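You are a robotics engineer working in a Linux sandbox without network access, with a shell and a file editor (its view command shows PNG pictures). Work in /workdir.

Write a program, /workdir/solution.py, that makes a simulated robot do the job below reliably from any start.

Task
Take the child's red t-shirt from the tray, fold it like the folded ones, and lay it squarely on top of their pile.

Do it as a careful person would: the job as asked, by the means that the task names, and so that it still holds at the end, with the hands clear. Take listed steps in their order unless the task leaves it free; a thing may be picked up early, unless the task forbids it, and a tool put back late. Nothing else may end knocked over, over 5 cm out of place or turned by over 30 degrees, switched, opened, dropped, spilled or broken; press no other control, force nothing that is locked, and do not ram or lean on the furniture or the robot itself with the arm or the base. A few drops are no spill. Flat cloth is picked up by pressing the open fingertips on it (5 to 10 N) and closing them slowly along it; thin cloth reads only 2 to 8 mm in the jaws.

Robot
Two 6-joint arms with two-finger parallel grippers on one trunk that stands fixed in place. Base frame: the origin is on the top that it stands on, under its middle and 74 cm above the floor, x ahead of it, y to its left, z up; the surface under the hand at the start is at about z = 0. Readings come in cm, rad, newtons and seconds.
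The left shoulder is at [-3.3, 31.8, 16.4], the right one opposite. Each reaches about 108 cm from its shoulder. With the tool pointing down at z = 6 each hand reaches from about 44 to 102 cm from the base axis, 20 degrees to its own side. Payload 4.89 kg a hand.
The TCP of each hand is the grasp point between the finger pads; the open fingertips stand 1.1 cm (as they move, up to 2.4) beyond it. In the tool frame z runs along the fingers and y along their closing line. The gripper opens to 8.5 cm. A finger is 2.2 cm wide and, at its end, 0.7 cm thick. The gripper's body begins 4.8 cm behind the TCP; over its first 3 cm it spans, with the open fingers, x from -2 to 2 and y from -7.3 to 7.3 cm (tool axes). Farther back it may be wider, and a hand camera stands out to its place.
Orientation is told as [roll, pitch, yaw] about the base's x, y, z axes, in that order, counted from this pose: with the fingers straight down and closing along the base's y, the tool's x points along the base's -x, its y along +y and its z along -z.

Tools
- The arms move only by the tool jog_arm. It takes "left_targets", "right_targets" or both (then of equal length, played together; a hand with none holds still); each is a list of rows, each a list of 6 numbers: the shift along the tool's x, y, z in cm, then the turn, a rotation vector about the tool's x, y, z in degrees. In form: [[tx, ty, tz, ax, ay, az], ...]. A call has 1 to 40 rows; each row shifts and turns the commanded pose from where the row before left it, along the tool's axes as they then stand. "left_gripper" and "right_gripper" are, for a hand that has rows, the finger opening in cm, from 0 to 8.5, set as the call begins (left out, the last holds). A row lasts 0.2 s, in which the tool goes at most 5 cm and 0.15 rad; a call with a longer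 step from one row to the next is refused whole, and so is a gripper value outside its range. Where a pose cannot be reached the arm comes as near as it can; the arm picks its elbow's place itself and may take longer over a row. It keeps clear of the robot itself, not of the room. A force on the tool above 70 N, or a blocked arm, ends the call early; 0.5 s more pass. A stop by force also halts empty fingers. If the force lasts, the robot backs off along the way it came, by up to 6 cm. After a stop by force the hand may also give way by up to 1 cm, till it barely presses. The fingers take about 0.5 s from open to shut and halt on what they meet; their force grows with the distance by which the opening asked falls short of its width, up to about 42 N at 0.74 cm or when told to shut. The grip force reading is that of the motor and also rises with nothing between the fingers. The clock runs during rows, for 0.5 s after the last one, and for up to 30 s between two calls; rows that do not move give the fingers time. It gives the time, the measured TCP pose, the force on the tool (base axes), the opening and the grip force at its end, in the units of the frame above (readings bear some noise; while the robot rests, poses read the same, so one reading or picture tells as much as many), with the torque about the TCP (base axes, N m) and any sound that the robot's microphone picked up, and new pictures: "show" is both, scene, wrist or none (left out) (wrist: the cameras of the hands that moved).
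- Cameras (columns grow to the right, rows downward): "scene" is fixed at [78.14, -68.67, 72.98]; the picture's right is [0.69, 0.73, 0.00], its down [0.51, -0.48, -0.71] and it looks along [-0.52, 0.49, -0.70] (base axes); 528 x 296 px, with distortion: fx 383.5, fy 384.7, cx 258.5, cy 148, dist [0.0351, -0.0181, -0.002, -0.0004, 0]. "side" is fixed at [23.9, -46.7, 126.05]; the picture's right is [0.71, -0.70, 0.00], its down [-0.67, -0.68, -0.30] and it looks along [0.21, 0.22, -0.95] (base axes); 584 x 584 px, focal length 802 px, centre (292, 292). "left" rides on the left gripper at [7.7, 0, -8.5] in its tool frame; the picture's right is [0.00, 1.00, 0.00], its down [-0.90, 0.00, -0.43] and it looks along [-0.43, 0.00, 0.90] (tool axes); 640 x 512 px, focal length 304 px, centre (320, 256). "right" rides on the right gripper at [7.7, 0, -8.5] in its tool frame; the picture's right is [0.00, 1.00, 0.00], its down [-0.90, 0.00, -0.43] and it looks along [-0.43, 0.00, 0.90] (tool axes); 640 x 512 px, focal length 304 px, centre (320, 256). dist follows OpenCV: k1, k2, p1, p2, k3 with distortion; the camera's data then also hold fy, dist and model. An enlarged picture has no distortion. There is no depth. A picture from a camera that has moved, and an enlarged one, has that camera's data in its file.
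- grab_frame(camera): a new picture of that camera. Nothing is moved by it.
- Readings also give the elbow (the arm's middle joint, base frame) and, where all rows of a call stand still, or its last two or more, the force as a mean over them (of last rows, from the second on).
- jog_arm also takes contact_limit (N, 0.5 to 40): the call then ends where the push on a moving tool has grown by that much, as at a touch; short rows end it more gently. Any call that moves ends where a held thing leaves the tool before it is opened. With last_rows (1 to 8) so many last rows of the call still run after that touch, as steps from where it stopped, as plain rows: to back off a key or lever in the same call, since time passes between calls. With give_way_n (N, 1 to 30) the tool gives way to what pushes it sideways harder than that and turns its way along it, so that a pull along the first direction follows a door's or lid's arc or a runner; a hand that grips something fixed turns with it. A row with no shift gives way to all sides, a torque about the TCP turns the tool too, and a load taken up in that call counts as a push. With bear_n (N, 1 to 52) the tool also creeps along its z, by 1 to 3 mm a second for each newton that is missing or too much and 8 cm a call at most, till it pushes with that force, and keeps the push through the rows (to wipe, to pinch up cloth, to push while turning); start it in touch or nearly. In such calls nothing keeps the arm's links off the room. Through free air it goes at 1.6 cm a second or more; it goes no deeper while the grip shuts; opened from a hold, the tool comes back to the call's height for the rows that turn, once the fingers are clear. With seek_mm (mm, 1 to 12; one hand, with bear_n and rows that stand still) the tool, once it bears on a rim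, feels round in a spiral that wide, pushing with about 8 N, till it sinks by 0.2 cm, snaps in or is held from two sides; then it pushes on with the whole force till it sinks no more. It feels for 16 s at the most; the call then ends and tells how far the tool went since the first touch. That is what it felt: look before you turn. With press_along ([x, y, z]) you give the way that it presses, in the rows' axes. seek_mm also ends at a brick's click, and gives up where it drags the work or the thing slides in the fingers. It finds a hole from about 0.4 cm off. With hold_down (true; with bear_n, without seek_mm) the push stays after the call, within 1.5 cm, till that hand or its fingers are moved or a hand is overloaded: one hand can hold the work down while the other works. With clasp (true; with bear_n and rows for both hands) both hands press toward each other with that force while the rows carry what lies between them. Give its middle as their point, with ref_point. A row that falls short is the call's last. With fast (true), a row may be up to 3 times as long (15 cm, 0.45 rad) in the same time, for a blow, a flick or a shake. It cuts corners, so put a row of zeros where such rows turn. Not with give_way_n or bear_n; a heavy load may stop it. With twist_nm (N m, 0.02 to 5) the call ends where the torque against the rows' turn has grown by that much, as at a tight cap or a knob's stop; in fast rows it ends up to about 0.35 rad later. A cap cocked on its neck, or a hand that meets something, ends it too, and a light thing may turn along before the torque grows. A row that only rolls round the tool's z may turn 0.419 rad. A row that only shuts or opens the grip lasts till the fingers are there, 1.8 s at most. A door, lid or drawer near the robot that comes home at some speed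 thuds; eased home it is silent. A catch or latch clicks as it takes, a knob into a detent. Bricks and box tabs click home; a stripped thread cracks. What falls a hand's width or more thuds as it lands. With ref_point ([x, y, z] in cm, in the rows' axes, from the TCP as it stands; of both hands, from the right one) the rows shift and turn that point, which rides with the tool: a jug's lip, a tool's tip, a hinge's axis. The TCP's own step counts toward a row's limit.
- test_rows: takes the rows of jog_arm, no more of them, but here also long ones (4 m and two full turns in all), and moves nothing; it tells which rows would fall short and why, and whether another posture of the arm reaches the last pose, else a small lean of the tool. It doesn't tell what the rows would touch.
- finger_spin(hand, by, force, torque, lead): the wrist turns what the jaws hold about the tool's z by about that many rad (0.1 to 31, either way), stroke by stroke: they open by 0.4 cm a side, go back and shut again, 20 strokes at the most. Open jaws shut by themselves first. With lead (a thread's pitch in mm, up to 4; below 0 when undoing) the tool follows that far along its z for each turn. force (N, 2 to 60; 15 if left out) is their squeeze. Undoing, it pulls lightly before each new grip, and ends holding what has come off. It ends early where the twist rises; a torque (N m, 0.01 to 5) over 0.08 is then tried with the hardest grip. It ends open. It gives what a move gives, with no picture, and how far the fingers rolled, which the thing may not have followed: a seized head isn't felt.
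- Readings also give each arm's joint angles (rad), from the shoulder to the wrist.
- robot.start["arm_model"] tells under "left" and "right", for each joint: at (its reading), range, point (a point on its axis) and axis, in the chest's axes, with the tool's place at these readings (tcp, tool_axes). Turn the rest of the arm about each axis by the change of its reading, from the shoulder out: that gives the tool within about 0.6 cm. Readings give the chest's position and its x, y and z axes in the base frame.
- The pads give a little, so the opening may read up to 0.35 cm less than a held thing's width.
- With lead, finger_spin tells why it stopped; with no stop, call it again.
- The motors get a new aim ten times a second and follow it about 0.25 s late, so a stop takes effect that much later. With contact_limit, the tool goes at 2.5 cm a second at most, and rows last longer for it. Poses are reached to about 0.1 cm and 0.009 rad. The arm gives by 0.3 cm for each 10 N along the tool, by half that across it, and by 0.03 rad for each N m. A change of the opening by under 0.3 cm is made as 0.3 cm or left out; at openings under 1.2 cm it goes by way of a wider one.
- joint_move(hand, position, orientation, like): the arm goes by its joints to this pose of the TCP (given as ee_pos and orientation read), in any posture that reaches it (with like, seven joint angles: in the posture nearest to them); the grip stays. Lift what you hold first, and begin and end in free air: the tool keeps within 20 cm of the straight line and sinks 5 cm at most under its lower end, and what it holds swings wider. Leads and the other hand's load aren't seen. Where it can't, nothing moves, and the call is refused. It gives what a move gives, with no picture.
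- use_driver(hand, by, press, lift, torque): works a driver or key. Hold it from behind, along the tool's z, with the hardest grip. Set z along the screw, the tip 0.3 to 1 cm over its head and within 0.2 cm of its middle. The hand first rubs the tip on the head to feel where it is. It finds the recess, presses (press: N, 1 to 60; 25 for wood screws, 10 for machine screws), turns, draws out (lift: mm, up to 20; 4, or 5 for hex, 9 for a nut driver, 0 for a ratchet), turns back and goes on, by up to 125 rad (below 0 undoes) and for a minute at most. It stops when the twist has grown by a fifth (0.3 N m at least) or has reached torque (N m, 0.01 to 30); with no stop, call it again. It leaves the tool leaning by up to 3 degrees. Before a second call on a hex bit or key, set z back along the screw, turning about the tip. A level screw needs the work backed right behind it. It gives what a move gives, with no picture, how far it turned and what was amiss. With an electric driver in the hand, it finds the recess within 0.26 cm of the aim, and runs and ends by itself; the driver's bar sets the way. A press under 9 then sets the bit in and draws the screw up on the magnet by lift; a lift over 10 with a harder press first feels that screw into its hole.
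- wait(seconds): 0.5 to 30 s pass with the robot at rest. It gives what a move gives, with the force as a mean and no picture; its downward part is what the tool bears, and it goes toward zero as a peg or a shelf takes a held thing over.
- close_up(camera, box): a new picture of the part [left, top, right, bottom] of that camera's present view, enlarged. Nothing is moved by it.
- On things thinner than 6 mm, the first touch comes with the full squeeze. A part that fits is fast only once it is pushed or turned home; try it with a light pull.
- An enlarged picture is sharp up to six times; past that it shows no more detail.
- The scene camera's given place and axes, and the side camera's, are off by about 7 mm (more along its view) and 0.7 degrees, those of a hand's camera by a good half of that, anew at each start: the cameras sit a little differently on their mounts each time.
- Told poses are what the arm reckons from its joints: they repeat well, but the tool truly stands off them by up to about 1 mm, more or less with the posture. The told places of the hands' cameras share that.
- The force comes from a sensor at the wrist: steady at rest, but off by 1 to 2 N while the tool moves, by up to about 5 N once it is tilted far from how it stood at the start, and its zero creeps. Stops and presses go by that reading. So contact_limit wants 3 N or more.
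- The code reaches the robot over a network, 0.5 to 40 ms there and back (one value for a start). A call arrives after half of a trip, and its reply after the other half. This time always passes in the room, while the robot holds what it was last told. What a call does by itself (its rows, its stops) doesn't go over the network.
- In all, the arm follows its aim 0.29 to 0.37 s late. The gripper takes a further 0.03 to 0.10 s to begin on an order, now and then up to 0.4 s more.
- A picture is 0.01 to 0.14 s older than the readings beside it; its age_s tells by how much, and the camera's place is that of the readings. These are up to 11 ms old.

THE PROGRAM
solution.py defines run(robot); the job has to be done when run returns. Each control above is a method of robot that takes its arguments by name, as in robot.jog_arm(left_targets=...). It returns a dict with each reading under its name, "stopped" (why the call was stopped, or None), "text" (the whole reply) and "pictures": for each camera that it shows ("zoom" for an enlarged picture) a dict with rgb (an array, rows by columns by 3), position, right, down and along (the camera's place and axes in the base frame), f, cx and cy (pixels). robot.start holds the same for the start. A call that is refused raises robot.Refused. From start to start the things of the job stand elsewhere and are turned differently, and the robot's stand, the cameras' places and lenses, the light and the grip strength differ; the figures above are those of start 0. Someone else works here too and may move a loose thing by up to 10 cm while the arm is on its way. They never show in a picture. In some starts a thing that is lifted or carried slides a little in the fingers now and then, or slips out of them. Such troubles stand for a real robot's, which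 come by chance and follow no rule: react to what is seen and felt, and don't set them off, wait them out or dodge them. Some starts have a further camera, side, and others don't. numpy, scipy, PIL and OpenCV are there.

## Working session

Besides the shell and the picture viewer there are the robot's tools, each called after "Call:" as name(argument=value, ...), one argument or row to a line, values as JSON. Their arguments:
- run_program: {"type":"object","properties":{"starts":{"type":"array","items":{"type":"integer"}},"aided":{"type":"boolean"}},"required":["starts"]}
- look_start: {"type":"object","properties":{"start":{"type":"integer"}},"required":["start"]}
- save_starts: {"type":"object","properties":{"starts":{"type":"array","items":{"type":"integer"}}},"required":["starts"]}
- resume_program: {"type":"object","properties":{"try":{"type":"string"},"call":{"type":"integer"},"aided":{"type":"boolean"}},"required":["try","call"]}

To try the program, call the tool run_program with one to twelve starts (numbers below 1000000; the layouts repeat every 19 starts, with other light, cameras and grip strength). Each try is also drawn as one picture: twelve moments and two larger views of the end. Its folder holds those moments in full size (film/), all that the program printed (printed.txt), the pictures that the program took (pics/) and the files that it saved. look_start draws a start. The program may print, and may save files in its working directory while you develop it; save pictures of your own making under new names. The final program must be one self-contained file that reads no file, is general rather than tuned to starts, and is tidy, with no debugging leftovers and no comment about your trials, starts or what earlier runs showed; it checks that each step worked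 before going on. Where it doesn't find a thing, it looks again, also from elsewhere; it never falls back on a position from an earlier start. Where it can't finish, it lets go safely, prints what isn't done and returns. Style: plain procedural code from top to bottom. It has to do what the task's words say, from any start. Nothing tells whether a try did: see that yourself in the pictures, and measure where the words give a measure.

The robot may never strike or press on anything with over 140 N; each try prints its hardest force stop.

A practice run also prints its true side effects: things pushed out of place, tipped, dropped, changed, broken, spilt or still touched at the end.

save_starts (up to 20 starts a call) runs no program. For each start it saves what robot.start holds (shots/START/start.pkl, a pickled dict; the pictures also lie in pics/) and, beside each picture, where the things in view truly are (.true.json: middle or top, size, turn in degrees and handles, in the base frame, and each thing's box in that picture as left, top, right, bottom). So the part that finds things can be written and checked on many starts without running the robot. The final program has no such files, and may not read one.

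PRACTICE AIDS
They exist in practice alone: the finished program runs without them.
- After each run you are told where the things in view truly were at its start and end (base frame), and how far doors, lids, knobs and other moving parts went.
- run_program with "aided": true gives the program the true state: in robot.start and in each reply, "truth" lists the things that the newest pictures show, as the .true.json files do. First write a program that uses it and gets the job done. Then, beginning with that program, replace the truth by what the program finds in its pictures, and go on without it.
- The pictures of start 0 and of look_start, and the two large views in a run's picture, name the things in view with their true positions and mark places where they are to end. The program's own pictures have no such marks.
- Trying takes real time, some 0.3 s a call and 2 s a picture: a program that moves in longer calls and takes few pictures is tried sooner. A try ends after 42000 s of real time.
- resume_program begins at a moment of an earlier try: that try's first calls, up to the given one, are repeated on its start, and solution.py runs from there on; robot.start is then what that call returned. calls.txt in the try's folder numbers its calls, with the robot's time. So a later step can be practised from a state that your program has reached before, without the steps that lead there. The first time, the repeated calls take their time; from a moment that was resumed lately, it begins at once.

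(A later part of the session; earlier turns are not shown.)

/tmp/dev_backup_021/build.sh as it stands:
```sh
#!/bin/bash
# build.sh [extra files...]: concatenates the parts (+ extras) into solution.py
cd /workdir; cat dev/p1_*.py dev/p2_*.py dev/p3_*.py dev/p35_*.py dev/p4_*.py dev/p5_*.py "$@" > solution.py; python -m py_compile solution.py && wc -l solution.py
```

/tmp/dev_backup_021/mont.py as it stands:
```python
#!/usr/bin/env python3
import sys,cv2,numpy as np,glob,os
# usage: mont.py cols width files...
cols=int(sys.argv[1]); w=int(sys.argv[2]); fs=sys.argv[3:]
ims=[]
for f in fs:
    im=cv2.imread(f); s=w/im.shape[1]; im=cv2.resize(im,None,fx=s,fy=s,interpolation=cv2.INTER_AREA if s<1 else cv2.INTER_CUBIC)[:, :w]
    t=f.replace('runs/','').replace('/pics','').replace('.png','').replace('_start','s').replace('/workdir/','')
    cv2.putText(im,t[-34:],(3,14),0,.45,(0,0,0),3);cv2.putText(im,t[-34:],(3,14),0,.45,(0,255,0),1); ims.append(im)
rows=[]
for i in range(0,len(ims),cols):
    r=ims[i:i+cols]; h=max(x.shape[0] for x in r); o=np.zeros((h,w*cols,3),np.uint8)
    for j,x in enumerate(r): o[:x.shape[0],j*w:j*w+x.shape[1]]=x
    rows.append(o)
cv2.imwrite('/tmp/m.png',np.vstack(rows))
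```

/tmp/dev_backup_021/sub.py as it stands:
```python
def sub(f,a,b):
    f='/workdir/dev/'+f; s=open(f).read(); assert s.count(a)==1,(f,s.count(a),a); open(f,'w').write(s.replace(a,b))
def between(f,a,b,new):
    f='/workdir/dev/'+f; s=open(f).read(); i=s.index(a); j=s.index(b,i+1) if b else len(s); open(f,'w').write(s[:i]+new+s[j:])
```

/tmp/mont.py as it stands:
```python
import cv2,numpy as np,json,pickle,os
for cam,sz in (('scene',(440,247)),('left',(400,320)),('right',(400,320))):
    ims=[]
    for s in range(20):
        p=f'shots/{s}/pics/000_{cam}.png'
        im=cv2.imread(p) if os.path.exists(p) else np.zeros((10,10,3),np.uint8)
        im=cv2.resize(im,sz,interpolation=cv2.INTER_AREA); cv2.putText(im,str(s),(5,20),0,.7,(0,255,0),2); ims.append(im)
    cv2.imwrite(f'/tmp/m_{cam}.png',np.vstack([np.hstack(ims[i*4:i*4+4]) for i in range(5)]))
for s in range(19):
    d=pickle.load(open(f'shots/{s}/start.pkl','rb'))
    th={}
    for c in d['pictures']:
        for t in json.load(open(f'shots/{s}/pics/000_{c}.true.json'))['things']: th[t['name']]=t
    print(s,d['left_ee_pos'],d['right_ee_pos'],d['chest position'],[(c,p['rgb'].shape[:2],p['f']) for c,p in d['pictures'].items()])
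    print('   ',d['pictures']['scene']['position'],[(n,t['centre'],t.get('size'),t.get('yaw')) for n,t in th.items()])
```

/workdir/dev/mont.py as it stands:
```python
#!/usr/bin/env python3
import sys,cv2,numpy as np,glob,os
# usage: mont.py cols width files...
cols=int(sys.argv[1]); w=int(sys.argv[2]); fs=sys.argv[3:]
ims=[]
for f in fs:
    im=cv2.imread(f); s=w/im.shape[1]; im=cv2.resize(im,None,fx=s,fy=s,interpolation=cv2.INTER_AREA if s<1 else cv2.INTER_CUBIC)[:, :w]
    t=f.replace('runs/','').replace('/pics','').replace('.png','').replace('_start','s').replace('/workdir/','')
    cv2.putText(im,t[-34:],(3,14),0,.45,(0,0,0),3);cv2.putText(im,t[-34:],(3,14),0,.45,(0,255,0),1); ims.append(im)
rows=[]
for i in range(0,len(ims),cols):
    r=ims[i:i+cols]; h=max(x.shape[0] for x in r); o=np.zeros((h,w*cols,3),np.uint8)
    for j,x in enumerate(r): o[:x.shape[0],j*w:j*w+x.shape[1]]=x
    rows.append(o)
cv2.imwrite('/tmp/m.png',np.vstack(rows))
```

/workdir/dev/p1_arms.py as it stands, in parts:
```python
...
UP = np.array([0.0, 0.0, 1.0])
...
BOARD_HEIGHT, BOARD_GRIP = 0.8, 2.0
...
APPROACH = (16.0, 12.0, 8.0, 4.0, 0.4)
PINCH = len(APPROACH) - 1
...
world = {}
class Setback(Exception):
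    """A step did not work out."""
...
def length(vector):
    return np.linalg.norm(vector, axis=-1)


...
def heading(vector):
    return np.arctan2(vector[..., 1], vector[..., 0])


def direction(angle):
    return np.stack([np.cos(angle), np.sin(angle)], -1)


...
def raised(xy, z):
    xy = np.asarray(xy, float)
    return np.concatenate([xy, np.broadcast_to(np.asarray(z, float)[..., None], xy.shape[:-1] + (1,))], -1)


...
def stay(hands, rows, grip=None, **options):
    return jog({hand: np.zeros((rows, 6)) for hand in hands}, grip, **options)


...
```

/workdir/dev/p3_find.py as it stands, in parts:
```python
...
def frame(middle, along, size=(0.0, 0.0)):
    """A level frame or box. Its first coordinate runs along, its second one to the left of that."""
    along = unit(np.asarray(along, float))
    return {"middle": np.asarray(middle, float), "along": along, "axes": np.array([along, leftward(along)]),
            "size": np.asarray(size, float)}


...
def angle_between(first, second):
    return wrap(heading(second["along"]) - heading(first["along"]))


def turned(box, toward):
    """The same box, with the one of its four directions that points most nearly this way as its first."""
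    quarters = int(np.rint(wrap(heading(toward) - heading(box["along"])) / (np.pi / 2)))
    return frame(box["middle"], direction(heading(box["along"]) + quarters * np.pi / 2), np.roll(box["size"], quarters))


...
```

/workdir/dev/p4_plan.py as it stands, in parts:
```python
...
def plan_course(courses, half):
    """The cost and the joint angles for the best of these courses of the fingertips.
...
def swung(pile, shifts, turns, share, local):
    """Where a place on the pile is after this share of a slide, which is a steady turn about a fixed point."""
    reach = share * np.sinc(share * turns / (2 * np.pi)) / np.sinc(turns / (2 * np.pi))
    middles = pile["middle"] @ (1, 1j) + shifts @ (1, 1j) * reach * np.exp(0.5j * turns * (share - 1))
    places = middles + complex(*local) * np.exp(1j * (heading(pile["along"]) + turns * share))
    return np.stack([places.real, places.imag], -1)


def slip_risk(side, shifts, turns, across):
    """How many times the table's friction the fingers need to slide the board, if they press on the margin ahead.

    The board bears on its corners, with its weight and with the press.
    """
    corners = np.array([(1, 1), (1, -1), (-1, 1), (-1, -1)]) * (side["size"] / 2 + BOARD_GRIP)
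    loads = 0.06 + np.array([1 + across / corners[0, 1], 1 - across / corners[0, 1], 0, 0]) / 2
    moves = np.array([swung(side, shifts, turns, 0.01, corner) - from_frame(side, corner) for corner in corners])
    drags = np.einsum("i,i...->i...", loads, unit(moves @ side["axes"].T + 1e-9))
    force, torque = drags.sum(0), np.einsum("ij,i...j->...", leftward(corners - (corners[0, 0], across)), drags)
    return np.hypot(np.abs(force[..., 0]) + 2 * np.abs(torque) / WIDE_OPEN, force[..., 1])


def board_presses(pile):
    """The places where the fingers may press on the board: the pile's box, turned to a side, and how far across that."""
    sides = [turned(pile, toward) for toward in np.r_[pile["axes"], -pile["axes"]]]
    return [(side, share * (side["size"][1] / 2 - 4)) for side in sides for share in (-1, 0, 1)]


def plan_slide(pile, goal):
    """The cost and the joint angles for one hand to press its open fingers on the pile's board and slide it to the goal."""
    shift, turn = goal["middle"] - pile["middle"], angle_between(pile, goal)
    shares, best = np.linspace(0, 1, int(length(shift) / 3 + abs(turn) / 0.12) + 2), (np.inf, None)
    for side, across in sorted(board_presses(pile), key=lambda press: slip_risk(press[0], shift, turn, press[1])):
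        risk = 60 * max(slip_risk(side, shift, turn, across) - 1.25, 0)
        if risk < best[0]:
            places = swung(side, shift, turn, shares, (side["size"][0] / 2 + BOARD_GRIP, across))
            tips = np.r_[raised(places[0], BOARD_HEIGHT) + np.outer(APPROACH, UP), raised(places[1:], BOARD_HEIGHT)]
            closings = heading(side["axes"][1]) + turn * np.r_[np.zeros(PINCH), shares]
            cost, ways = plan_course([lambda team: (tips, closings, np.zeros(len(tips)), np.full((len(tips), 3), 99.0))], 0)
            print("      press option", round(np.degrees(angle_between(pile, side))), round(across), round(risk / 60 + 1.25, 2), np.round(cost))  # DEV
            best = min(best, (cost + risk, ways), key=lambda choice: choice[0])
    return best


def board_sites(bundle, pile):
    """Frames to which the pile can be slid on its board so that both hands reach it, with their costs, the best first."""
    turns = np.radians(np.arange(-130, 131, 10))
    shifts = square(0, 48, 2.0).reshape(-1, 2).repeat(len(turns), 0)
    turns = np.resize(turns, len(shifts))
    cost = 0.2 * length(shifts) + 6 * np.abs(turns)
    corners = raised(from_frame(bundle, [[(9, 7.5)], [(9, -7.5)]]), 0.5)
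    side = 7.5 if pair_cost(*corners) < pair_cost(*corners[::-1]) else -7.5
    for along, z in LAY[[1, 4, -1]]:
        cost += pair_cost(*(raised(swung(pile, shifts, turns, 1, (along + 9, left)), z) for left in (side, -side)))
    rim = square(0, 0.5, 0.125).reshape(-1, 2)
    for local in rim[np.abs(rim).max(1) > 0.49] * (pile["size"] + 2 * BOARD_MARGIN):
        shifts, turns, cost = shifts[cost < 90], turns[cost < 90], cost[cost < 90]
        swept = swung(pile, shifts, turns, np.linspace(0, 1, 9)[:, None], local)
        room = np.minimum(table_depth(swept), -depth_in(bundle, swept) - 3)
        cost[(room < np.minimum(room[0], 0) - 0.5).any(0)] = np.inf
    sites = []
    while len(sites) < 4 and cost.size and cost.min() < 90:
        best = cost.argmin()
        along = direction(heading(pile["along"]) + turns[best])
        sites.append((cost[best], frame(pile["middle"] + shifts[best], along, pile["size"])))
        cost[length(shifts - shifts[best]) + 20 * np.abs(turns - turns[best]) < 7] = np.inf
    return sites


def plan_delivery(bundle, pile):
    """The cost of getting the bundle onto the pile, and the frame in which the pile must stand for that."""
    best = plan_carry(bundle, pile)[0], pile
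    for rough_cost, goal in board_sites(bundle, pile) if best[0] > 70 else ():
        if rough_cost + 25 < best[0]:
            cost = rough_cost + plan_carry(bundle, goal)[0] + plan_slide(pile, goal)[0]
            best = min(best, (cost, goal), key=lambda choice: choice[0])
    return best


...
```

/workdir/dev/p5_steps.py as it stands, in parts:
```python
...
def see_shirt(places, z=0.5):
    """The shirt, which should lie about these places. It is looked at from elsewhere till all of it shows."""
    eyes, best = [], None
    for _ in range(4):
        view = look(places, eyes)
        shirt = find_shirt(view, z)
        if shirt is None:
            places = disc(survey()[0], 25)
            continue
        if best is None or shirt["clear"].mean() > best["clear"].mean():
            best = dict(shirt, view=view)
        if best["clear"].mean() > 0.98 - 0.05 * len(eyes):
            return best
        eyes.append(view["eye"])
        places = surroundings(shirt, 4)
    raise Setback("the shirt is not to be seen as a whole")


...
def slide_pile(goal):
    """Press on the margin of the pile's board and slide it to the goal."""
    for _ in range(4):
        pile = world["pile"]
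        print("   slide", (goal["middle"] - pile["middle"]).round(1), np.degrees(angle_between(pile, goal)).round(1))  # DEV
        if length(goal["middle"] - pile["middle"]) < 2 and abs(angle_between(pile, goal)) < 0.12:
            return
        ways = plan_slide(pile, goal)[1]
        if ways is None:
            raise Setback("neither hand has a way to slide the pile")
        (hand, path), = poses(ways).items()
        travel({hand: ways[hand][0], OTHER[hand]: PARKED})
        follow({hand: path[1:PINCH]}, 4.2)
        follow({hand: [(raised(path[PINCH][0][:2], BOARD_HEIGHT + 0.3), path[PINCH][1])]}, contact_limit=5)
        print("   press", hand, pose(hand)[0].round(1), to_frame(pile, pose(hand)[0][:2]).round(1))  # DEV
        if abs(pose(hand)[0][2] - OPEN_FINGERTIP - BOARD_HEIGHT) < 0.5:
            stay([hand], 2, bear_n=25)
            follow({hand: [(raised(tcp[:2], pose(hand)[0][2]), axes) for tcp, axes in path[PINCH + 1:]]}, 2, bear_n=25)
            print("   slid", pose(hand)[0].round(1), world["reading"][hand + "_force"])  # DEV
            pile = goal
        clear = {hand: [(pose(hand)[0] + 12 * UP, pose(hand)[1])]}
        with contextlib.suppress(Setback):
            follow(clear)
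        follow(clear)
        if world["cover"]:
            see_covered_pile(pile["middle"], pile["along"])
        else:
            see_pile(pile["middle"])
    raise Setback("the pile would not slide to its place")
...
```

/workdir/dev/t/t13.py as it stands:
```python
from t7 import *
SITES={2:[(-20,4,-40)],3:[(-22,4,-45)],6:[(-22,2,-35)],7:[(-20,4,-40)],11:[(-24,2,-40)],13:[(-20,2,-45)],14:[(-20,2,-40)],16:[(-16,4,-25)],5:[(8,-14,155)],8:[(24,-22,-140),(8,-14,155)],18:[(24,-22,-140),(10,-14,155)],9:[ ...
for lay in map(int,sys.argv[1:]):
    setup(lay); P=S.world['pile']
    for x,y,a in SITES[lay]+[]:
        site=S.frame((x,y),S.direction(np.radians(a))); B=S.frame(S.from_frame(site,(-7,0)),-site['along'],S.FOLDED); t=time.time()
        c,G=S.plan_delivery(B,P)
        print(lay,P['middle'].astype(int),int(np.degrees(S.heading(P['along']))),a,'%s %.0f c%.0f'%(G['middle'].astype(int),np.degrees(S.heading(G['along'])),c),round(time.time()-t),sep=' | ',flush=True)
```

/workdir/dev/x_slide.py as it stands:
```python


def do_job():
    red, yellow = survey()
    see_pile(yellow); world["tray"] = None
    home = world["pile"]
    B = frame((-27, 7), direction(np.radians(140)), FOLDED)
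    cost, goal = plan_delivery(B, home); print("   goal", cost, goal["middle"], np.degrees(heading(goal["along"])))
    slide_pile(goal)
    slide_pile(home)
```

```bash
cat > /tmp/t.py <<'E'
import numpy as np
from scipy.optimize import minimize
def sim(p0,a0,p1,a1,loc,ratio,W,P=20,half=4.6):
    p0,p1=complex(*p0),complex(*p1); a0,a1=np.radians([a0,a1]); s=np.linspace(0,1,60)
    A=a0+(a1-a0)*s*s*(3-2*s); M=p0+s*(p1-p0); t=1j*loc/abs(loc)
    F=M[:,None]+np.exp(1j*A)[:,None]*(loc+np.array([half,-half])*t)
    c=np.array([14+12j,14-12j,-14+12j,-14-12j]); p,a=p0,a0
    for k in range(59):
        f=(F[k]-p)*np.exp(-1j*a); v=(F[k+1]-F[k])*np.exp(-1j*a); m=f.mean()
        N=np.clip(W/4+P/4*(1+m.real*c.real/196+m.imag*c.imag/144),0,None)
        cost=lambda x:(N*np.sqrt(abs(complex(x[0],x[1])+.1j*x[2]*c)**2+1e-4)).sum()+ratio*P/2*np.sqrt(abs(complex(x[0],x[1])+.1j*x[2]*f-v)**2+1e-4).sum()
        x=minimize(cost,[v.mean().real,v.mean().imag,0]).x; p+=complex(x[0],x[1])*np.exp(1j*a); a+=.1*x[2]
    return '(%.1f %.1f %.0f)'%(p.real,p.imag,np.degrees(a))
print('obs (-43 39.9 94) (-38.6 36.5 88) (-40.1 36 92) (-45.8 30.7 125)')
for W in (3,6,10):
  for r in (1.3,1.6,2,2.5):
    print(W,r,sim((-13.6,50.8),54,(-51.6,28.8),154,-12.9,r,W),sim((-22.4,50.8),30,(-46.4,30.8),130,-13.2,r,W),sim((-38.6,36.5),88,(-46.4,30.8),130,-13.2,r,W),sim((-40.2,36.2),93,(-46.4,30.8),130,11.3j,r,W))
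E
python /tmp/t.py; cd /workdir; ls runs/031_start524/film; python dev/mont.py 3 500 runs/031_start524/pics/0{29,43,54,61,71}_left.png runs/031_start516/pics/041_left.png
```

```text
obs (-43 39.9 94) (-38.6 36.5 88) (-40.1 36 92) (-45.8 30.7 125)
3 1.3 (-24.8 40.9 62) (-27.3 38.5 48) (-39.3 35.4 89) (-43.2 29.4 104)
3 1.6 (-35.6 38.9 84) (-32.1 37.7 64) (-39.6 35.1 92) (-43.9 29.0 111)
3 2 (-41.6 37.4 103) (-35.7 37.3 78) (-40.1 34.8 96) (-44.4 29.3 115)
3 2.5 (-45.0 35.7 116) (-40.0 36.0 96) (-41.0 34.5 101) (-44.9 29.6 119)
6 1.3 (-21.2 44.9 63) (-26.8 41.5 45) (-38.8 35.8 88) (-41.9 33.0 99)
6 1.6 (-28.6 39.2 61) (-29.5 37.7 56) (-39.2 35.3 90) (-43.7 29.2 110)
6 2 (-35.7 38.9 82) (-33.1 37.5 68) (-39.4 35.1 92) (-44.2 29.2 114)
6 2.5 (-41.2 37.3 102) (-35.9 37.2 79) (-40.0 34.9 96) (-44.6 29.4 117)
10 1.3 (-14.1 49.6 52) (-22.8 50.0 32) (-38.6 36.2 88) (-40.6 35.4 95)
10 1.6 (-23.2 39.4 50) (-27.6 38.5 50) (-38.9 35.5 89) (-43.5 29.9 107)
10 2 (-29.3 38.8 61) (-30.7 37.5 59) (-39.0 35.2 90) (-44.1 29.3 113)
10 2.5 (-34.3 38.7 76) (-33.1 37.4 68) (-39.3 35.1 92) (-44.4 29.3 115)
00_0s.png
01_14s.png
02_21s.png
03_32s.png
04_49s.png
05_68s.png
06_77s.png
07_88s.png
08_100s.png
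09_112s.png
10_120s.png
11_133s.png
```

View /tmp/m.png

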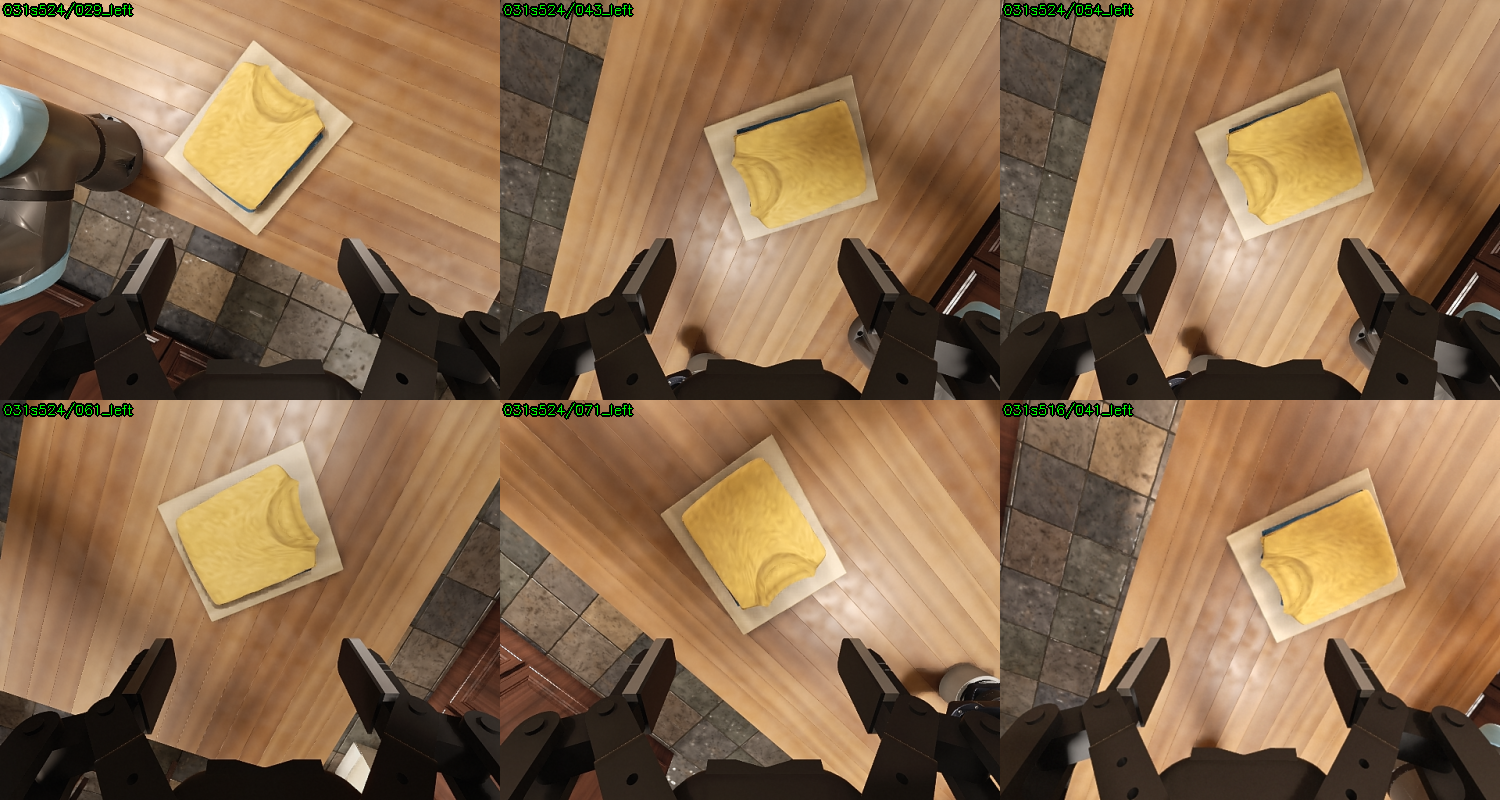

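```bash
cd /workdir/dev; cat > /tmp/e1.py <<'E'
from sub import *
sub('p4_plan.py','loads = 0.06 +','loads = 0.035 +')
between('p4_plan.py','def board_presses','def board_sites','''def plan_slide(pile, goal):
    """Joint angles for one hand to press its open fingers on the pile's board and slide it toward the goal.

    Gives them with the frame that the pile reaches, which is short of the goal if the hand cannot safely do it all.
    """
    shift, turn = goal["middle"] - pile["middle"], angle_between(pile, goal)
    sides = [turned(pile, toward) for toward in np.r_[pile["axes"], -pile["axes"]]]
    choices = []
    for side, offset, share in itertools.product(sides, (-1, -0.5, 0, 0.5, 1), (1, 0.8, 0.6, 0.45, 0.3, 0.2, 0.12)):
        press = side["size"] / 2 + (BOARD_GRIP, -4)
        press[1] *= offset
        choices.append(((1 + 15 * max(slip_risk(side, shift, turn, press[1]) - 1.4, 0) ** 2) / share, side, press, share))
    for _, side, press, share in sorted(choices, key=lambda choice: choice[0]):
        shares = np.linspace(0, share, int(share * (length(shift) / 3 + abs(turn) / 0.12)) + 2)
        places = swung(side, shift, turn, shares, press)
        tips = np.r_[raised(places[0], BOARD_HEIGHT) + np.outer(APPROACH, UP), raised(places[1:], BOARD_HEIGHT)]
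        closings = heading(side["axes"][1]) + turn * np.r_[np.zeros(PINCH), shares]
        cost, ways = plan_course([lambda team: (tips, closings, np.zeros(len(tips)), np.full((len(tips), 3), 99.0))], 0)
        if cost < 60:
            print("      press option", round(np.degrees(angle_between(pile, side))), round(press[1]), share, slip_risk(side, shift, turn, press[1]).round(2), np.round(cost))  # DEV
            return ways, frame(swung(pile, shift, turn, share, (0, 0)), direction(heading(pile["along"]) + share * turn), pile["size"])
    raise Setback("neither hand has a way to slide the pile")


''')
sub('p4_plan.py',' + plan_slide(pile, goal)[0]','')
sub('p5_steps.py','''        ways = plan_slide(pile, goal)[1]
        if ways is None:
            raise Setback("neither hand has a way to slide the pile")
''','''        ways, reached = plan_slide(pile, goal)
''')
sub('p5_steps.py','pile = goal\n','pile = reached\n')
sub('p5_steps.py','''    for _ in range(4):
        pile = world["pile"]
        print("   slide"''','''    for _ in range(8):
        pile = world["pile"]
        print("   slide"''')
sub('p5_steps.py','stay([hand], 2, bear_n=25)','stay([hand], 2, bear_n=28)')
sub('p5_steps.py','2, bear_n=25)','2, bear_n=28)')
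E
PYTHONPATH=. python /tmp/e1.py; ./build.sh dev/x_log.py dev/x_slide.py; cd t; cat >> t13.py <<'E'
        for a,b in ((P,G),(G,P)):
            for k in range(6):
                if S.length(a['middle']-b['middle'])<2 and abs(S.angle_between(a,b))<.12: break
                w,a=S.plan_slide(a,b)
            print('t',round(time.time()-t))
E
export OMP_NUM_THREADS=1; (python t13.py 2 3 6 7 > /tmp/a.txt 2>&1 &  python t13.py 11 13 14 16 > /tmp/b.txt 2>&1; wait); cat /tmp/a.txt /tmp/b.txt | sed 's/      press option//' | tr '\n' ';' | sed 's/;\([0-9]* | \)/\n\1/g'
```

```text
1478 solution.py
2 | [-17  49] | 46 | -40 | [-47  29] 136 c53 | 2; 0 3 0.3 1.33 10.0; -90 0 1 1.52 6.0;t 10; -90 0 0.6 1.51 1.0; 90 7 0.3 1.57 8.0; 0 3 1 1.33 19.0;t 17
3 | [-13  50] | 54 | -45 | [-49  28] 134 c52 | 1; 0 3 0.3 1.23 5.0; 90 7 1 1.51 7.0;t 8; -90 0 0.6 1.45 2.0; 90 7 0.45 1.51 9.0; 0 3 1 1.23 5.0;t 16
6 | [-21  46] | 26 | -35 | [-51  24] 137 c48 | 1; -180 -5 1 1.56 2.0;t 4; -180 -5 1 1.57 1.0;t 6
7 | [-16  48] | 47 | -40 | [-48  28] 137 c52 | 1; 0 5 0.2 1.23 3.0; 90 7 1 1.56 26.0;t 10; -90 4 0.6 1.37 21.0; 90 7 0.45 1.57 7.0; 0 5 1 1.23 9.0;t 17
11 | [-22  50] | 29 | -40 | [-50  26] 140 c51 | 1; -180 -3 1 1.59 12.0;t 4; -180 -5 0.8 1.52 2.0; 0 5 1 1.33 0.0;t 6
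13 | [-15  47] | 54 | -45 | [-45  27] 134 c49 | 1; 90 7 1 1.53 24.0;t 3; 90 7 1 1.54 10.0;t 5
14 | [-19  48] | 61 | -40 | [-47  28] 131 c46 | 1; 90 7 1 1.51 20.0;t 3; 90 7 1 1.52 7.0;t 4
16 | [-21  50] | 42 | -25 | [-45  28] 132 c50 | 1; 180 -5 1 1.52 2.0;t 2; -180 -5 1 1.53 1.0;t 3;
```

Call:
run_program(
  starts=[515,516,524,519,520,526],
)

```text
start 515: the program ran to its end; ended at 188 s after 83 calls; force stops 0; side effects: wash board was pushed out of place; picture: runs/032_start515/film.png
truly, at the start (base frame, cm): small red t-shirt middle [35.9, -2.0, 3.9], its own corners (two of the hem, then the upper outer ends) [[39.2, 1.2, 0.7], [35.5, -0.7, 0.5], [27.9, 1.0, 0.5], [43.6, -9.0, 0.5]], the middle of its top edge [32.4, -6.4, 1.1], 21% lying open; wash tray middle [36.0, -2.8, 1.6], turned 127.0 degrees
truly, at the end (base frame, cm): small red t-shirt middle [35.9, -2.0, 3.9], its own corners (two of the hem, then the upper outer ends) [[39.2, 1.2, 0.7], [35.5, -0.7, 0.5], [27.9, 1.0, 0.5], [43.6, -9.0, 0.5]], the middle of its top edge [32.4, -6.4, 1.1], 21% lying open; folded t-shirt middle [-46.6, 28.6, 3.9], turned -165.0 degrees; folded t-shirt middle [-47.2, 29.0, 1.8], turned -168.0 degrees; linen board middle [-46.7, 28.0, 0.4], turned -166.0 degrees
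The shirt is not folded on the pile: the pile would not slide to its place.

start 516: the program ran to its end; ended at 80 s after 26 calls; force stops 0; side effects: none; picture: runs/032_start516/film.png
truly, at the start (base frame, cm): small red t-shirt middle [40.3, -1.0, 3.9], its own corners (two of the hem, then the upper outer ends) [[43.7, 2.1, 0.7], [40.0, 0.3, 0.5], [32.3, 2.1, 0.5], [47.8, -8.2, 0.5]], the middle of its top edge [36.8, -5.3, 1.1], 21% lying open; wash tray middle [40.3, -1.8, 1.6], turned 126.0 degrees
truly, at the end (base frame, cm): small red t-shirt middle [40.3, -1.0, 3.9], its own corners (two of the hem, then the upper outer ends) [[43.7, 2.1, 0.7], [40.0, 0.3, 0.5], [32.3, 2.1, 0.5], [47.8, -8.2, 0.5]], the middle of its top edge [36.8, -5.3, 1.1], 21% lying open; folded t-shirt middle [-13.8, 50.5, 3.9], turned 144.0 degrees; folded t-shirt middle [-14.1, 50.6, 1.8], turned 141.0 degrees; linen board middle [-14.1, 50.9, 0.4], turned 143.0 degrees
The shirt is not folded on the pile: the left hand did not get where it was to go (out of reach).

start 524: the program ran to its end; ended at 246 s after 111 calls; force stops 0; side effects: wash board was pushed out of place; picture: runs/032_start524/film.png
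truly, at the start (base frame, cm): small red t-shirt middle [31.3, 0.3, 3.9], its own corners (two of the hem, then the upper outer ends) [[34.9, 3.3, 0.7], [31.1, 1.6, 0.5], [23.5, 3.9, 0.5], [38.5, -7.2, 0.5]], the middle of its top edge [27.6, -3.7, 1.1], 20% lying open; wash tray middle [31.3, -0.4, 1.6], turned 122.0 degrees
truly, at the end (base frame, cm): small red t-shirt middle [31.3, 0.3, 3.9], its own corners (two of the hem, then the upper outer ends) [[34.9, 3.3, 0.7], [31.1, 1.6, 0.5], [23.5, 3.9, 0.5], [38.5, -7.2, 0.5]], the middle of its top edge [27.6, -3.7, 1.1], 20% lying open; folded t-shirt middle [-26.3, 58.0, 3.9], turned 155.0 degrees; folded t-shirt middle [-26.7, 57.4, 1.8], turned 151.0 degrees; linen board middle [-29.7, 53.6, 0.4], turned 146.0 degrees
The shirt is not folded on the pile: the pile would not slide to its place.

start 519: the program ran to its end; ended at 199 s after 87 calls; force stops 0; side effects: none; picture: runs/032_start519/film.png
truly, at the start (base frame, cm): small red t-shirt middle [35.6, -1.0, 3.9], its own corners (two of the hem, then the upper outer ends) [[38.4, 2.6, 0.7], [35.0, 0.2, 0.5], [27.2, 0.9, 0.5], [44.1, -6.9, 0.5]], the middle of its top edge [32.7, -5.8, 1.1], 20% lying open; wash tray middle [35.7, -1.8, 1.6], turned 135.0 degrees
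truly, at the end (base frame, cm): small red t-shirt middle [35.6, -1.0, 3.9], its own corners (two of the hem, then the upper outer ends) [[38.4, 2.6, 0.7], [35.0, 0.2, 0.5], [27.2, 0.9, 0.5], [44.1, -6.9, 0.5]], the middle of its top edge [32.7, -5.8, 1.1], 20% lying open; folded t-shirt middle [-22.3, 47.0, 3.9], turned 117.0 degrees; folded t-shirt middle [-22.6, 47.6, 1.8], turned 114.0 degrees; linen board middle [-23.6, 47.2, 0.4], turned 114.0 degrees

start 520: the program ran to its end; ended at 236 s after 97 calls; force stops 0; side effects: none; picture: runs/032_start520/film.png
truly, at the start (base frame, cm): small red t-shirt middle [37.9, 0.0, 3.9], its own corners (two of the hem, then the upper outer ends) [[40.3, 4.0, 0.7], [37.2, 1.1, 0.5], [29.4, 0.7, 0.5], [47.2, -4.7, 0.5]], the middle of its top edge [35.8, -5.1, 1.1], 21% lying open; wash tray middle [38.2, -0.7, 1.6], turned 142.0 degrees
truly, at the end (base frame, cm): small red t-shirt middle [37.9, 0.0, 3.9], its own corners (two of the hem, then the upper outer ends) [[40.3, 4.0, 0.7], [37.2, 1.1, 0.5], [29.4, 0.7, 0.5], [47.2, -4.7, 0.5]], the middle of its top edge [35.8, -5.1, 1.1], 21% lying open; folded t-shirt middle [-16.6, 48.5, 3.9], turned 140.0 degrees; folded t-shirt middle [-17.1, 48.7, 1.8], turned 138.0 degrees; linen board middle [-17.2, 49.6, 0.4], turned 138.0 degrees

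start 526: the program ran to its end; ended at 165 s after 80 calls; force stops 0; side effects: none; picture: runs/032_start526/film.png
truly, at the start (base frame, cm): small red t-shirt middle [37.1, -2.6, 3.9], its own corners (two of the hem, then the upper outer ends) [[40.7, 0.4, 0.7], [36.9, -1.3, 0.5], [29.3, 0.9, 0.5], [44.4, -10.0, 0.5]], the middle of its top edge [33.5, -6.7, 1.1], 21% lying open; wash tray middle [37.2, -3.4, 1.6], turned 123.0 degrees
truly, at the end (base frame, cm): small red t-shirt middle [37.1, -2.6, 3.9], its own corners (two of the hem, then the upper outer ends) [[40.7, 0.4, 0.7], [36.9, -1.3, 0.5], [29.3, 0.9, 0.5], [44.4, -10.0, 0.5]], the middle of its top edge [33.5, -6.7, 1.1], 21% lying open; folded t-shirt middle [-14.9, 47.3, 3.9], turned 144.0 degrees; folded t-shirt middle [-15.2, 47.3, 1.8], turned 141.0 degrees; linen board middle [-15.7, 47.9, 0.4], turned 142.0 degrees
The shirt is not folded on the pile: the pile would not slide to its place.
```

```bash
cd /workdir; for s in runs/032_start*; do echo == $s; grep -v calibrate $s/log.txt | sed 's/np.float64//;s/array//g'; done
```

```text
== runs/032_start515
 58.8   63    pile (([-17.6,  49.6]), ([22.05, 18.15]), (45.0))
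 58.8   67    goal 48.900583351212134 [-51.59652972  25.60811076] 135.0
 58.8   67    slide [-34. -24.] 90.0
 58.8   77       press option -180 -5 1 1.83 1.0
 89.8  104    press left [-30.5  44.    1.9] [-13.1   5.1]
 96.8  122    slid [-46.   12.8   1.3] [-0.8, 5.2, 27.3]
100.9  128    pile (([-46.7,  28.6]), ([21.55, 18.15]), (105.0))
100.9  128    slide [-4.9 -2.9] 30.0
100.9  128       press option 0 -5 1 1.68 1.0
111.2  137    press left [-45.2  42.2   3.4] [12.8 -5. ]
115.1  142    pile (([-46.9,  28.6]), ([21.8, 18.4]), (106.0))
115.1  142    slide [-4.7 -3. ] 29.0
115.1  142       press option 0 -5 1 1.68 3.0
120.7  147    press left [-45.5  42.4   2.9] [12.9 -5.1]
124.5  152    pile (([-46.8,  28.5]), ([21.8, 18.4]), (106.0))
124.5  152    slide [-4.7 -2.9] 29.0
124.5  152       press option 0 -5 1 1.69 2.0
130.0  157    press left [-45.4  42.4   3.2] [13.  -5.2]
133.9  162    pile (([-46.8,  28.3]), ([21.55, 18.4 ]), (106.0))
133.9  162    slide [-4.8 -2.7] 29.0
133.9  162       press option 0 5 1 1.7 0.0
139.2  167    press left [-55.3  39.2   3.7] [12.8  5.2]
143.1  172    pile (([-46.8,  28.5]), ([21.55, 18.4 ]), (106.0))
143.1  172    slide [-4.8 -2.9] 29.0
143.1  172       press option 0 -5 1 1.69 2.0
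152.5  182    press left [-45.3  42.2   3.3] [12.8 -5.2]
156.6  187    pile (([-46.6,  28.4]), ([21.8 , 18.15]), (105.0))
156.6  187    slide [-5.  -2.8] 30.0
156.6  187       press option 0 5 1 1.68 1.0
167.1  196    press left [-54.9  39.6   3.3] [12.9  5.1]
171.1  200    pile (([-46.8,  28.3]), ([21.55, 18.4 ]), (106.0))
171.1  200    slide [-4.8 -2.7] 29.0
171.1  201       press option 0 5 1 1.69 0.0
180.4  210    press left [-55.3  39.1   3.6] [12.8  5.2]
184.5  214    pile (([-46.5,  28.3]), ([21.55, 18.15]), (105.0))
187.6  219 The shirt is not folded on the pile: the pile would not slide to its place.
== runs/032_start516
 57.0   61    pile (([-13.6,  50.8]), ([22.05, 17.9 ]), (54.0))
 57.0   63    goal 47.451489921377984 [-47.60297051  28.7818456 ] 134.0
 57.0   63    slide [-34. -22.] 80.0
 57.0   74       press option 0 2 0.3 1.24 7.0
 80.0   95 The shirt is not folded on the pile: the left hand did not get where it was to go (out of reach).
== runs/032_start519
 57.2   62    pile (([-22. ,  46.8]), ([22.55, 18.65]), (24.0))
 57.2   63    goal 49.565026194781765 [-47.99967806  28.79139604] 134.0
 57.2   63    slide [-26. -18.] 110.0
 57.2   63       press option 180 -5 1 1.41 14.0
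 81.0   85    press left [-36.3  46.3   1.9] [-13.2   5.4]
 88.5  105    slid [-43.2  15.6   1. ] [-7.4, 5.3, 21.3]
 92.8  110    pile (([-44.8,  31.4]), ([22.55, 18.65]), (106.0))
 92.8  110    slide [-3.2 -2.7] 28.0
 92.8  110       press option 0 -5 1 1.81 39.0
104.0  121    press left [-43.4  45.7   1.9] [13.3 -5.3]
107.0  129    slid [-53.2  42.2   1.8] [10.8, 3.5, 28.3]
108.1  130    STOP stopped in row 3 (left hand): the held thing left the tool; the commanded pose is now the measured one
111.1  134    pile (([-48.5,  28.7]), ([22.8 , 18.65]), (130.0))
111.1  134    slide [0.5 0.1] 4.0
111.1  134    slide [26.5 18.1] -106.0
111.1  134       press option -180 -5 1 1.41 6.0
121.5  144    press left [-44.   15.    1.9] [-13.4   5.3]
128.6  163    slid [-36.9  46.2   1.4] [-7.9, -1.9, 27.9]
132.7  169    pile (([-24.4,  52.2]), ([22.8, 18.4]), (49.0))
132.7  169    slide [ 2.4 -5.4] -25.0
132.7  169       press option 0 5 0.6 1.51 1.0
147.9  184    press left [-19.5  65.7   1.9] [13.4  5.2]
150.4  190    slid [-14.9  61.1   1.7] [-8.1, 7.5, 25.9]
154.6  195    pile (([-23.1,  49.5]), ([22.55, 18.4 ]), (37.0))
154.6  195    slide [ 1.1 -2.7] -13.0
154.6  196       press option 0 5 0.45 1.56 5.0
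161.2  202    press left [-15.8  61.7   1.9] [13.2  5.3]
163.3  207    slid [-14.2  59.8   1.8] [-3.7, 2.8, 22.2]
164.4  209    STOP stopped in row 3 (left hand): the held thing left the tool; the commanded pose is now the measured one
167.3  212    pile (([-22.8,  48.7]), ([22.55, 18.65]), (32.0))
167.3  212    slide [ 0.8 -1.9] -8.0
167.3  213       press option 0 5 0.2 1.51 14.0
174.1  220    press left [-14.4  60.2   1.8] [13.3  5.4]
176.0  226    slid [-14.2  59.8   1.8] [-2.4, 9.2, 22.6]
180.3  231    pile (([-22.6,  48.6]), ([22.55, 18.65]), (32.0))
180.3  231    slide [ 0.6 -1.8] -8.0
180.3  232       press option -90 -7 1 2.0 0.0
193.1  244    press left [-22.8  35.1   1.8] [ -7.3 -11.3]
195.2  249    slid [-24.   33.7   1.8] [4.0, 6.4, 25.9]
196.3  251    STOP stopped in row 3 (left hand): the held thing left the tool; the commanded pose is now the measured one
199.4  254    pile (([-22.1,  47.2]), ([22.55, 18.65]), (28.0))
199.4  254    slide [ 0.1 -0.4] -4.0
== runs/032_start520
 57.1   61    pile (([-16.3,  48.4]), ([22.05, 18.15]), (47.0))
 57.1   62    goal 47.49836351717079 [-48.30150799  28.36490088] 137.0
 57.1   62    slide [-32. -20.] 90.0
 57.1   75       press option 0 5 0.2 1.24 3.0
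 79.2   95    press left [-11.1  61.3   1.9] [13.   5.1]
 83.3  105    slid [-23.5  62.9   1.8] [13.9, 2.1, 31.1]
 84.4  107    STOP stopped in row 3 (left hand): the held thing left the tool; the commanded pose is now the measured one
 87.5  111    pile (([-24.3,  48.9]), ([22.05, 18.15]), (64.0))
 87.5  111    slide [-24.  -20.5] 73.0
 87.5  119       press option -180 5 1 2.0 1.0
108.0  136    press left [-25.5  34.8   1.9] [-13.1  -5.1]
114.3  152    slid [-35.4  23.4   1.7] [1.1, 9.1, 28.6]
115.5  154    STOP stopped in row 3 (left hand): the held thing left the tool; the commanded pose is now the measured one
118.4  158    pile (([-47.4,  31.5]), ([22.05, 18.4 ]), (126.0))
118.4  158    slide [-0.9 -3.1] 11.0
118.4  158       press option 0 5 1 1.53 1.0
125.2  166    press left [-59.3  39.    1.9] [13.1  5.2]
127.7  172    slid [-61.4  33.8   1.8] [2.3, 10.3, 25.8]
128.8  173    STOP stopped in row 3 (left hand): the held thing left the tool; the commanded pose is now the measured one
132.3  177    pile (([-48.2,  28.5]), ([22.05, 18.15]), (135.0))
132.3  177    slide [-0.1 -0.1] 2.0
132.3  177    slide [31.9 19.9] -88.0
132.3  181       press option -90 4 0.6 1.39 13.0
143.7  192    press left [-42.9  38.8   1.9] [  3.5 -11. ]
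148.7  204    slid [-21.8  48.8   1.6] [-12.4, 0.1, 25.6]
149.9  206    STOP stopped in row 3 (left hand): the held thing left the tool; the commanded pose is now the measured one
153.1  210    pile (([-33.2,  45.4]), ([22.55, 18.4 ]), (93.0))
153.1  210    slide [16.9  3. ] -46.0
153.1  213       press option 90 7 0.6 1.66 7.0
162.8  224    press left [-44.1  37.6   3.2] [-7.2 11.3]
167.0  228    pile (([-33.2,  45.3]), ([22.55, 18.4 ]), (93.0))
167.0  228    slide [16.9  3. ] -46.0
167.0  232       press option 90 7 0.6 1.66 7.0
176.4  240    press left [-44.   37.4   3.3] [-7.3 11.2]
180.6  245    pile (([-33. ,  45.5]), ([22.3 , 18.15]), (92.0))
180.6  245    slide [16.7  2.9] -45.0
180.6  248       press option 90 7 0.6 1.64 7.0
189.7  256    press left [-43.9  37.9   3.4] [-7.2 11.1]
194.1  260    pile (([-33.1,  45.3]), ([22.3, 18.4]), (93.0))
194.1  260    slide [16.8  3.1] -46.0
194.1  264       press option 90 7 0.6 1.65 7.0
204.0  274    press left [-43.9  37.6   1.9] [-7.1 11.2]
207.4  283    slid [-37.   46.7   1.8] [-7.9, -7.3, 27.3]
208.7  285    STOP stopped in row 3 (left hand): the held thing left the tool; the commanded pose is now the measured one
211.8  289    pile (([-23.6,  49.2]), ([22.3 , 18.15]), (69.0))
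211.8  289    slide [ 7.3 -0.8] -22.0
211.8  289       press option 0 5 1 1.39 4.0
227.6  304    press left [-23.7  63.3   1.9] [13.1  5.1]
231.8  314    slid [-12.1  61.9   1.7] [-12.4, 4.6, 27.9]
236.1  319    pile (([-16.5,  48.5]), ([22.05, 18.15]), (51.0))
236.1  319    slide [ 0.2 -0.2] -4.0
== runs/032_start524
 57.7   63    pile (([-22.4,  50.9]), ([22.3 , 18.15]), (31.0))
 57.7   65    goal 48.23874327729044 [-48.38520829  26.85177996] 141.0
 57.7   65    slide [-26. -24.] 110.0
 57.7   69       press option -180 -3 1 1.52 10.0
 83.0   92    press left [-34.9  46.3   1.9] [-13.1   2.5]
 90.2  112    slid [-40.   16.7   0.4] [-8.3, 6.0, 19.7]
 94.2  117    pile (([-42.5,  33.5]), ([22.3 , 18.15]), (97.0))
 94.2  117    slide [-5.9 -6.6] 44.0
 94.2  119       press option 90 7 1 1.97 0.0
104.6  128    press left [-52.7  25.    1.9] [-7.1 11.1]
108.3  138    slid [-50.   13.6   1.7] [-2.0, 0.8, 25.9]
109.2  139    STOP stopped in row 3 (left hand): the held thing left the tool; the commanded pose is now the measured one
112.2  142    pile (([-46.9,  26.8]), ([22.3 , 18.15]), (130.0))
112.2  142    slide [-1.5  0. ] 11.0
112.2  143       press option 0 5 1 1.76 0.0
118.5  148    press left [-59.2  33.7   1.9] [13.2  5. ]
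120.8  154    slid [-61.8  31.2   1.8] [9.2, 2.9, 29.2]
125.0  160    pile (([-48.4,  26.5]), ([22.3 , 18.15]), (138.0))
125.0  160    slide [0.1 0.4] 3.0
125.0  160    slide [26.1 24.4] -107.0
125.0  161       press option -180 -3 1 1.5 4.0
132.5  168    press left [-40.4  15.8   1.9] [-13.1   2.6]
139.8  189    slid [-35.7  46.2   1.4] [-9.7, -7.9, 27.0]
143.8  195    pile (([-26.4,  57.9]), ([22.3 , 18.15]), (67.0))
143.8  195    slide [ 4. -7.] -36.0
143.8  195       press option 0 5 1 1.5 0.0
159.7  209    press left [-25.9  72.    1.1] [13.2  5.1]
164.1  214    pile (([-26.4,  58.2]), ([22.55, 18.15]), (66.0))
164.1  214    slide [ 4.  -7.3] -35.0
164.1  214       press option 0 5 1 1.46 0.0
174.4  224    press left [-25.7  72.4   1.1] [13.3  5.1]
179.3  229    pile (([-26.2,  58.2]), ([22.3 , 18.15]), (67.0))
179.3  229    slide [ 3.8 -7.3] -36.0
179.3  229       press option 0 5 1 1.48 0.0
186.2  235    press left [-25.6  72.3   1.2] [13.2  5. ]
190.9  241    pile (([-26.2,  58.2]), ([22.3 , 18.15]), (67.0))
190.9  241    slide [ 3.8 -7.3] -36.0
190.9  241       press option 0 5 1 1.48 0.0
197.9  247    press left [-25.7  72.3   1.1] [13.2  5.1]
202.5  252    pile (([-26.2,  58.2]), ([22.3 , 18.15]), (67.0))
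202.5  252    slide [ 3.8 -7.4] -36.0
202.5  252       press option 0 5 1 1.48 0.0
214.0  262    press left [-25.7  72.2   1.1] [13.1  5. ]
218.3  267    pile (([-26.1,  58.2]), ([22.3 , 18.15]), (67.0))
218.3  267    slide [ 3.8 -7.3] -36.0
218.3  267       press option 0 5 1 1.49 0.0
224.4  272    press left [-25.7  72.3   1.1] [13.2  5.1]
228.6  277    pile (([-26.2,  58.1]), ([22.55, 18.15]), (66.0))
228.6  277    slide [ 3.8 -7.2] -35.0
228.6  277       press option 0 5 1 1.47 0.0
238.9  286    press left [-25.4  72.3   1.1] [13.3  5. ]
243.5  291    pile (([-26.2,  58.2]), ([22.3 , 18.15]), (67.0))
245.7  292 The shirt is not folded on the pile: the pile would not slide to its place.
== runs/032_start526
 56.9   65    pile (([-15.2,  47.9]), ([22.05, 17.9 ]), (54.0))
 56.9   68    goal 47.80351553615577 [-51.19980214  25.90373614] 134.0
 56.9   68    slide [-36. -22.] 80.0
 56.9   72       press option 90 7 1 1.49 30.0
 80.7   94    press left [-28.3  48.7   3.2] [-7.1 11. ]
 84.9   99    pile (([-15.4,  47.3]), ([22.3 , 18.15]), (54.0))
 84.9   99    slide [-35.8 -21.4] 80.0
 84.9  100       press option 90 7 1 1.5 17.0
 92.1  107    press left [-28.6  48.    3.4] [-7.2 11.1]
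 96.3  112    pile (([-15.1,  47.5]), ([22.05, 18.15]), (55.0))
 96.3  112    slide [-36.1 -21.6] 79.0
 96.3  113       press option 90 7 1 1.5 17.0
103.2  120    press left [-28.3  48.1   3.7] [-7.  11.1]
107.2  125    pile (([-15.2,  47.5]), ([22.3 , 18.15]), (55.0))
107.2  125    slide [-36.  -21.6] 79.0
107.2  126       press option 90 7 1 1.5 15.0
114.2  133    press left [-28.5  48.    3.4] [-7.2 11.2]
118.2  138    pile (([-15.2,  47.5]), ([22.3 , 18.15]), (55.0))
118.2  138    slide [-36.  -21.6] 79.0
118.2  139       press option 90 7 1 1.5 15.0
125.2  146    press left [-28.4  48.    3.3] [-7.2 11.1]
129.1  150    pile (([-15.2,  47.4]), ([22.55, 18.15]), (54.0))
129.1  150    slide [-36.  -21.5] 80.0
129.1  152       press option 90 7 1 1.51 17.0
136.3  159    press left [-28.6  48.    3.2] [-7.3 11.1]
140.3  163    pile (([-15.2,  47.3]), ([22.3 , 18.15]), (54.0))
140.3  163    slide [-36.  -21.4] 80.0
140.3  165       press option 90 7 1 1.5 16.0
147.4  171    press left [-28.4  48.    3.2] [-7.2 11.1]
151.3  176    pile (([-15. ,  47.4]), ([22.3 , 18.15]), (55.0))
151.3  176    slide [-36.2 -21.5] 79.0
151.3  177       press option 90 7 1 1.5 13.0
158.3  184    press left [-28.2  47.9   3.3] [-7.1 11.1]
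162.3  189    pile (([-14.9,  47.3]), ([22.3 , 18.15]), (55.0))
164.5  191 The shirt is not folded on the pile: the pile would not slide to its place.
```

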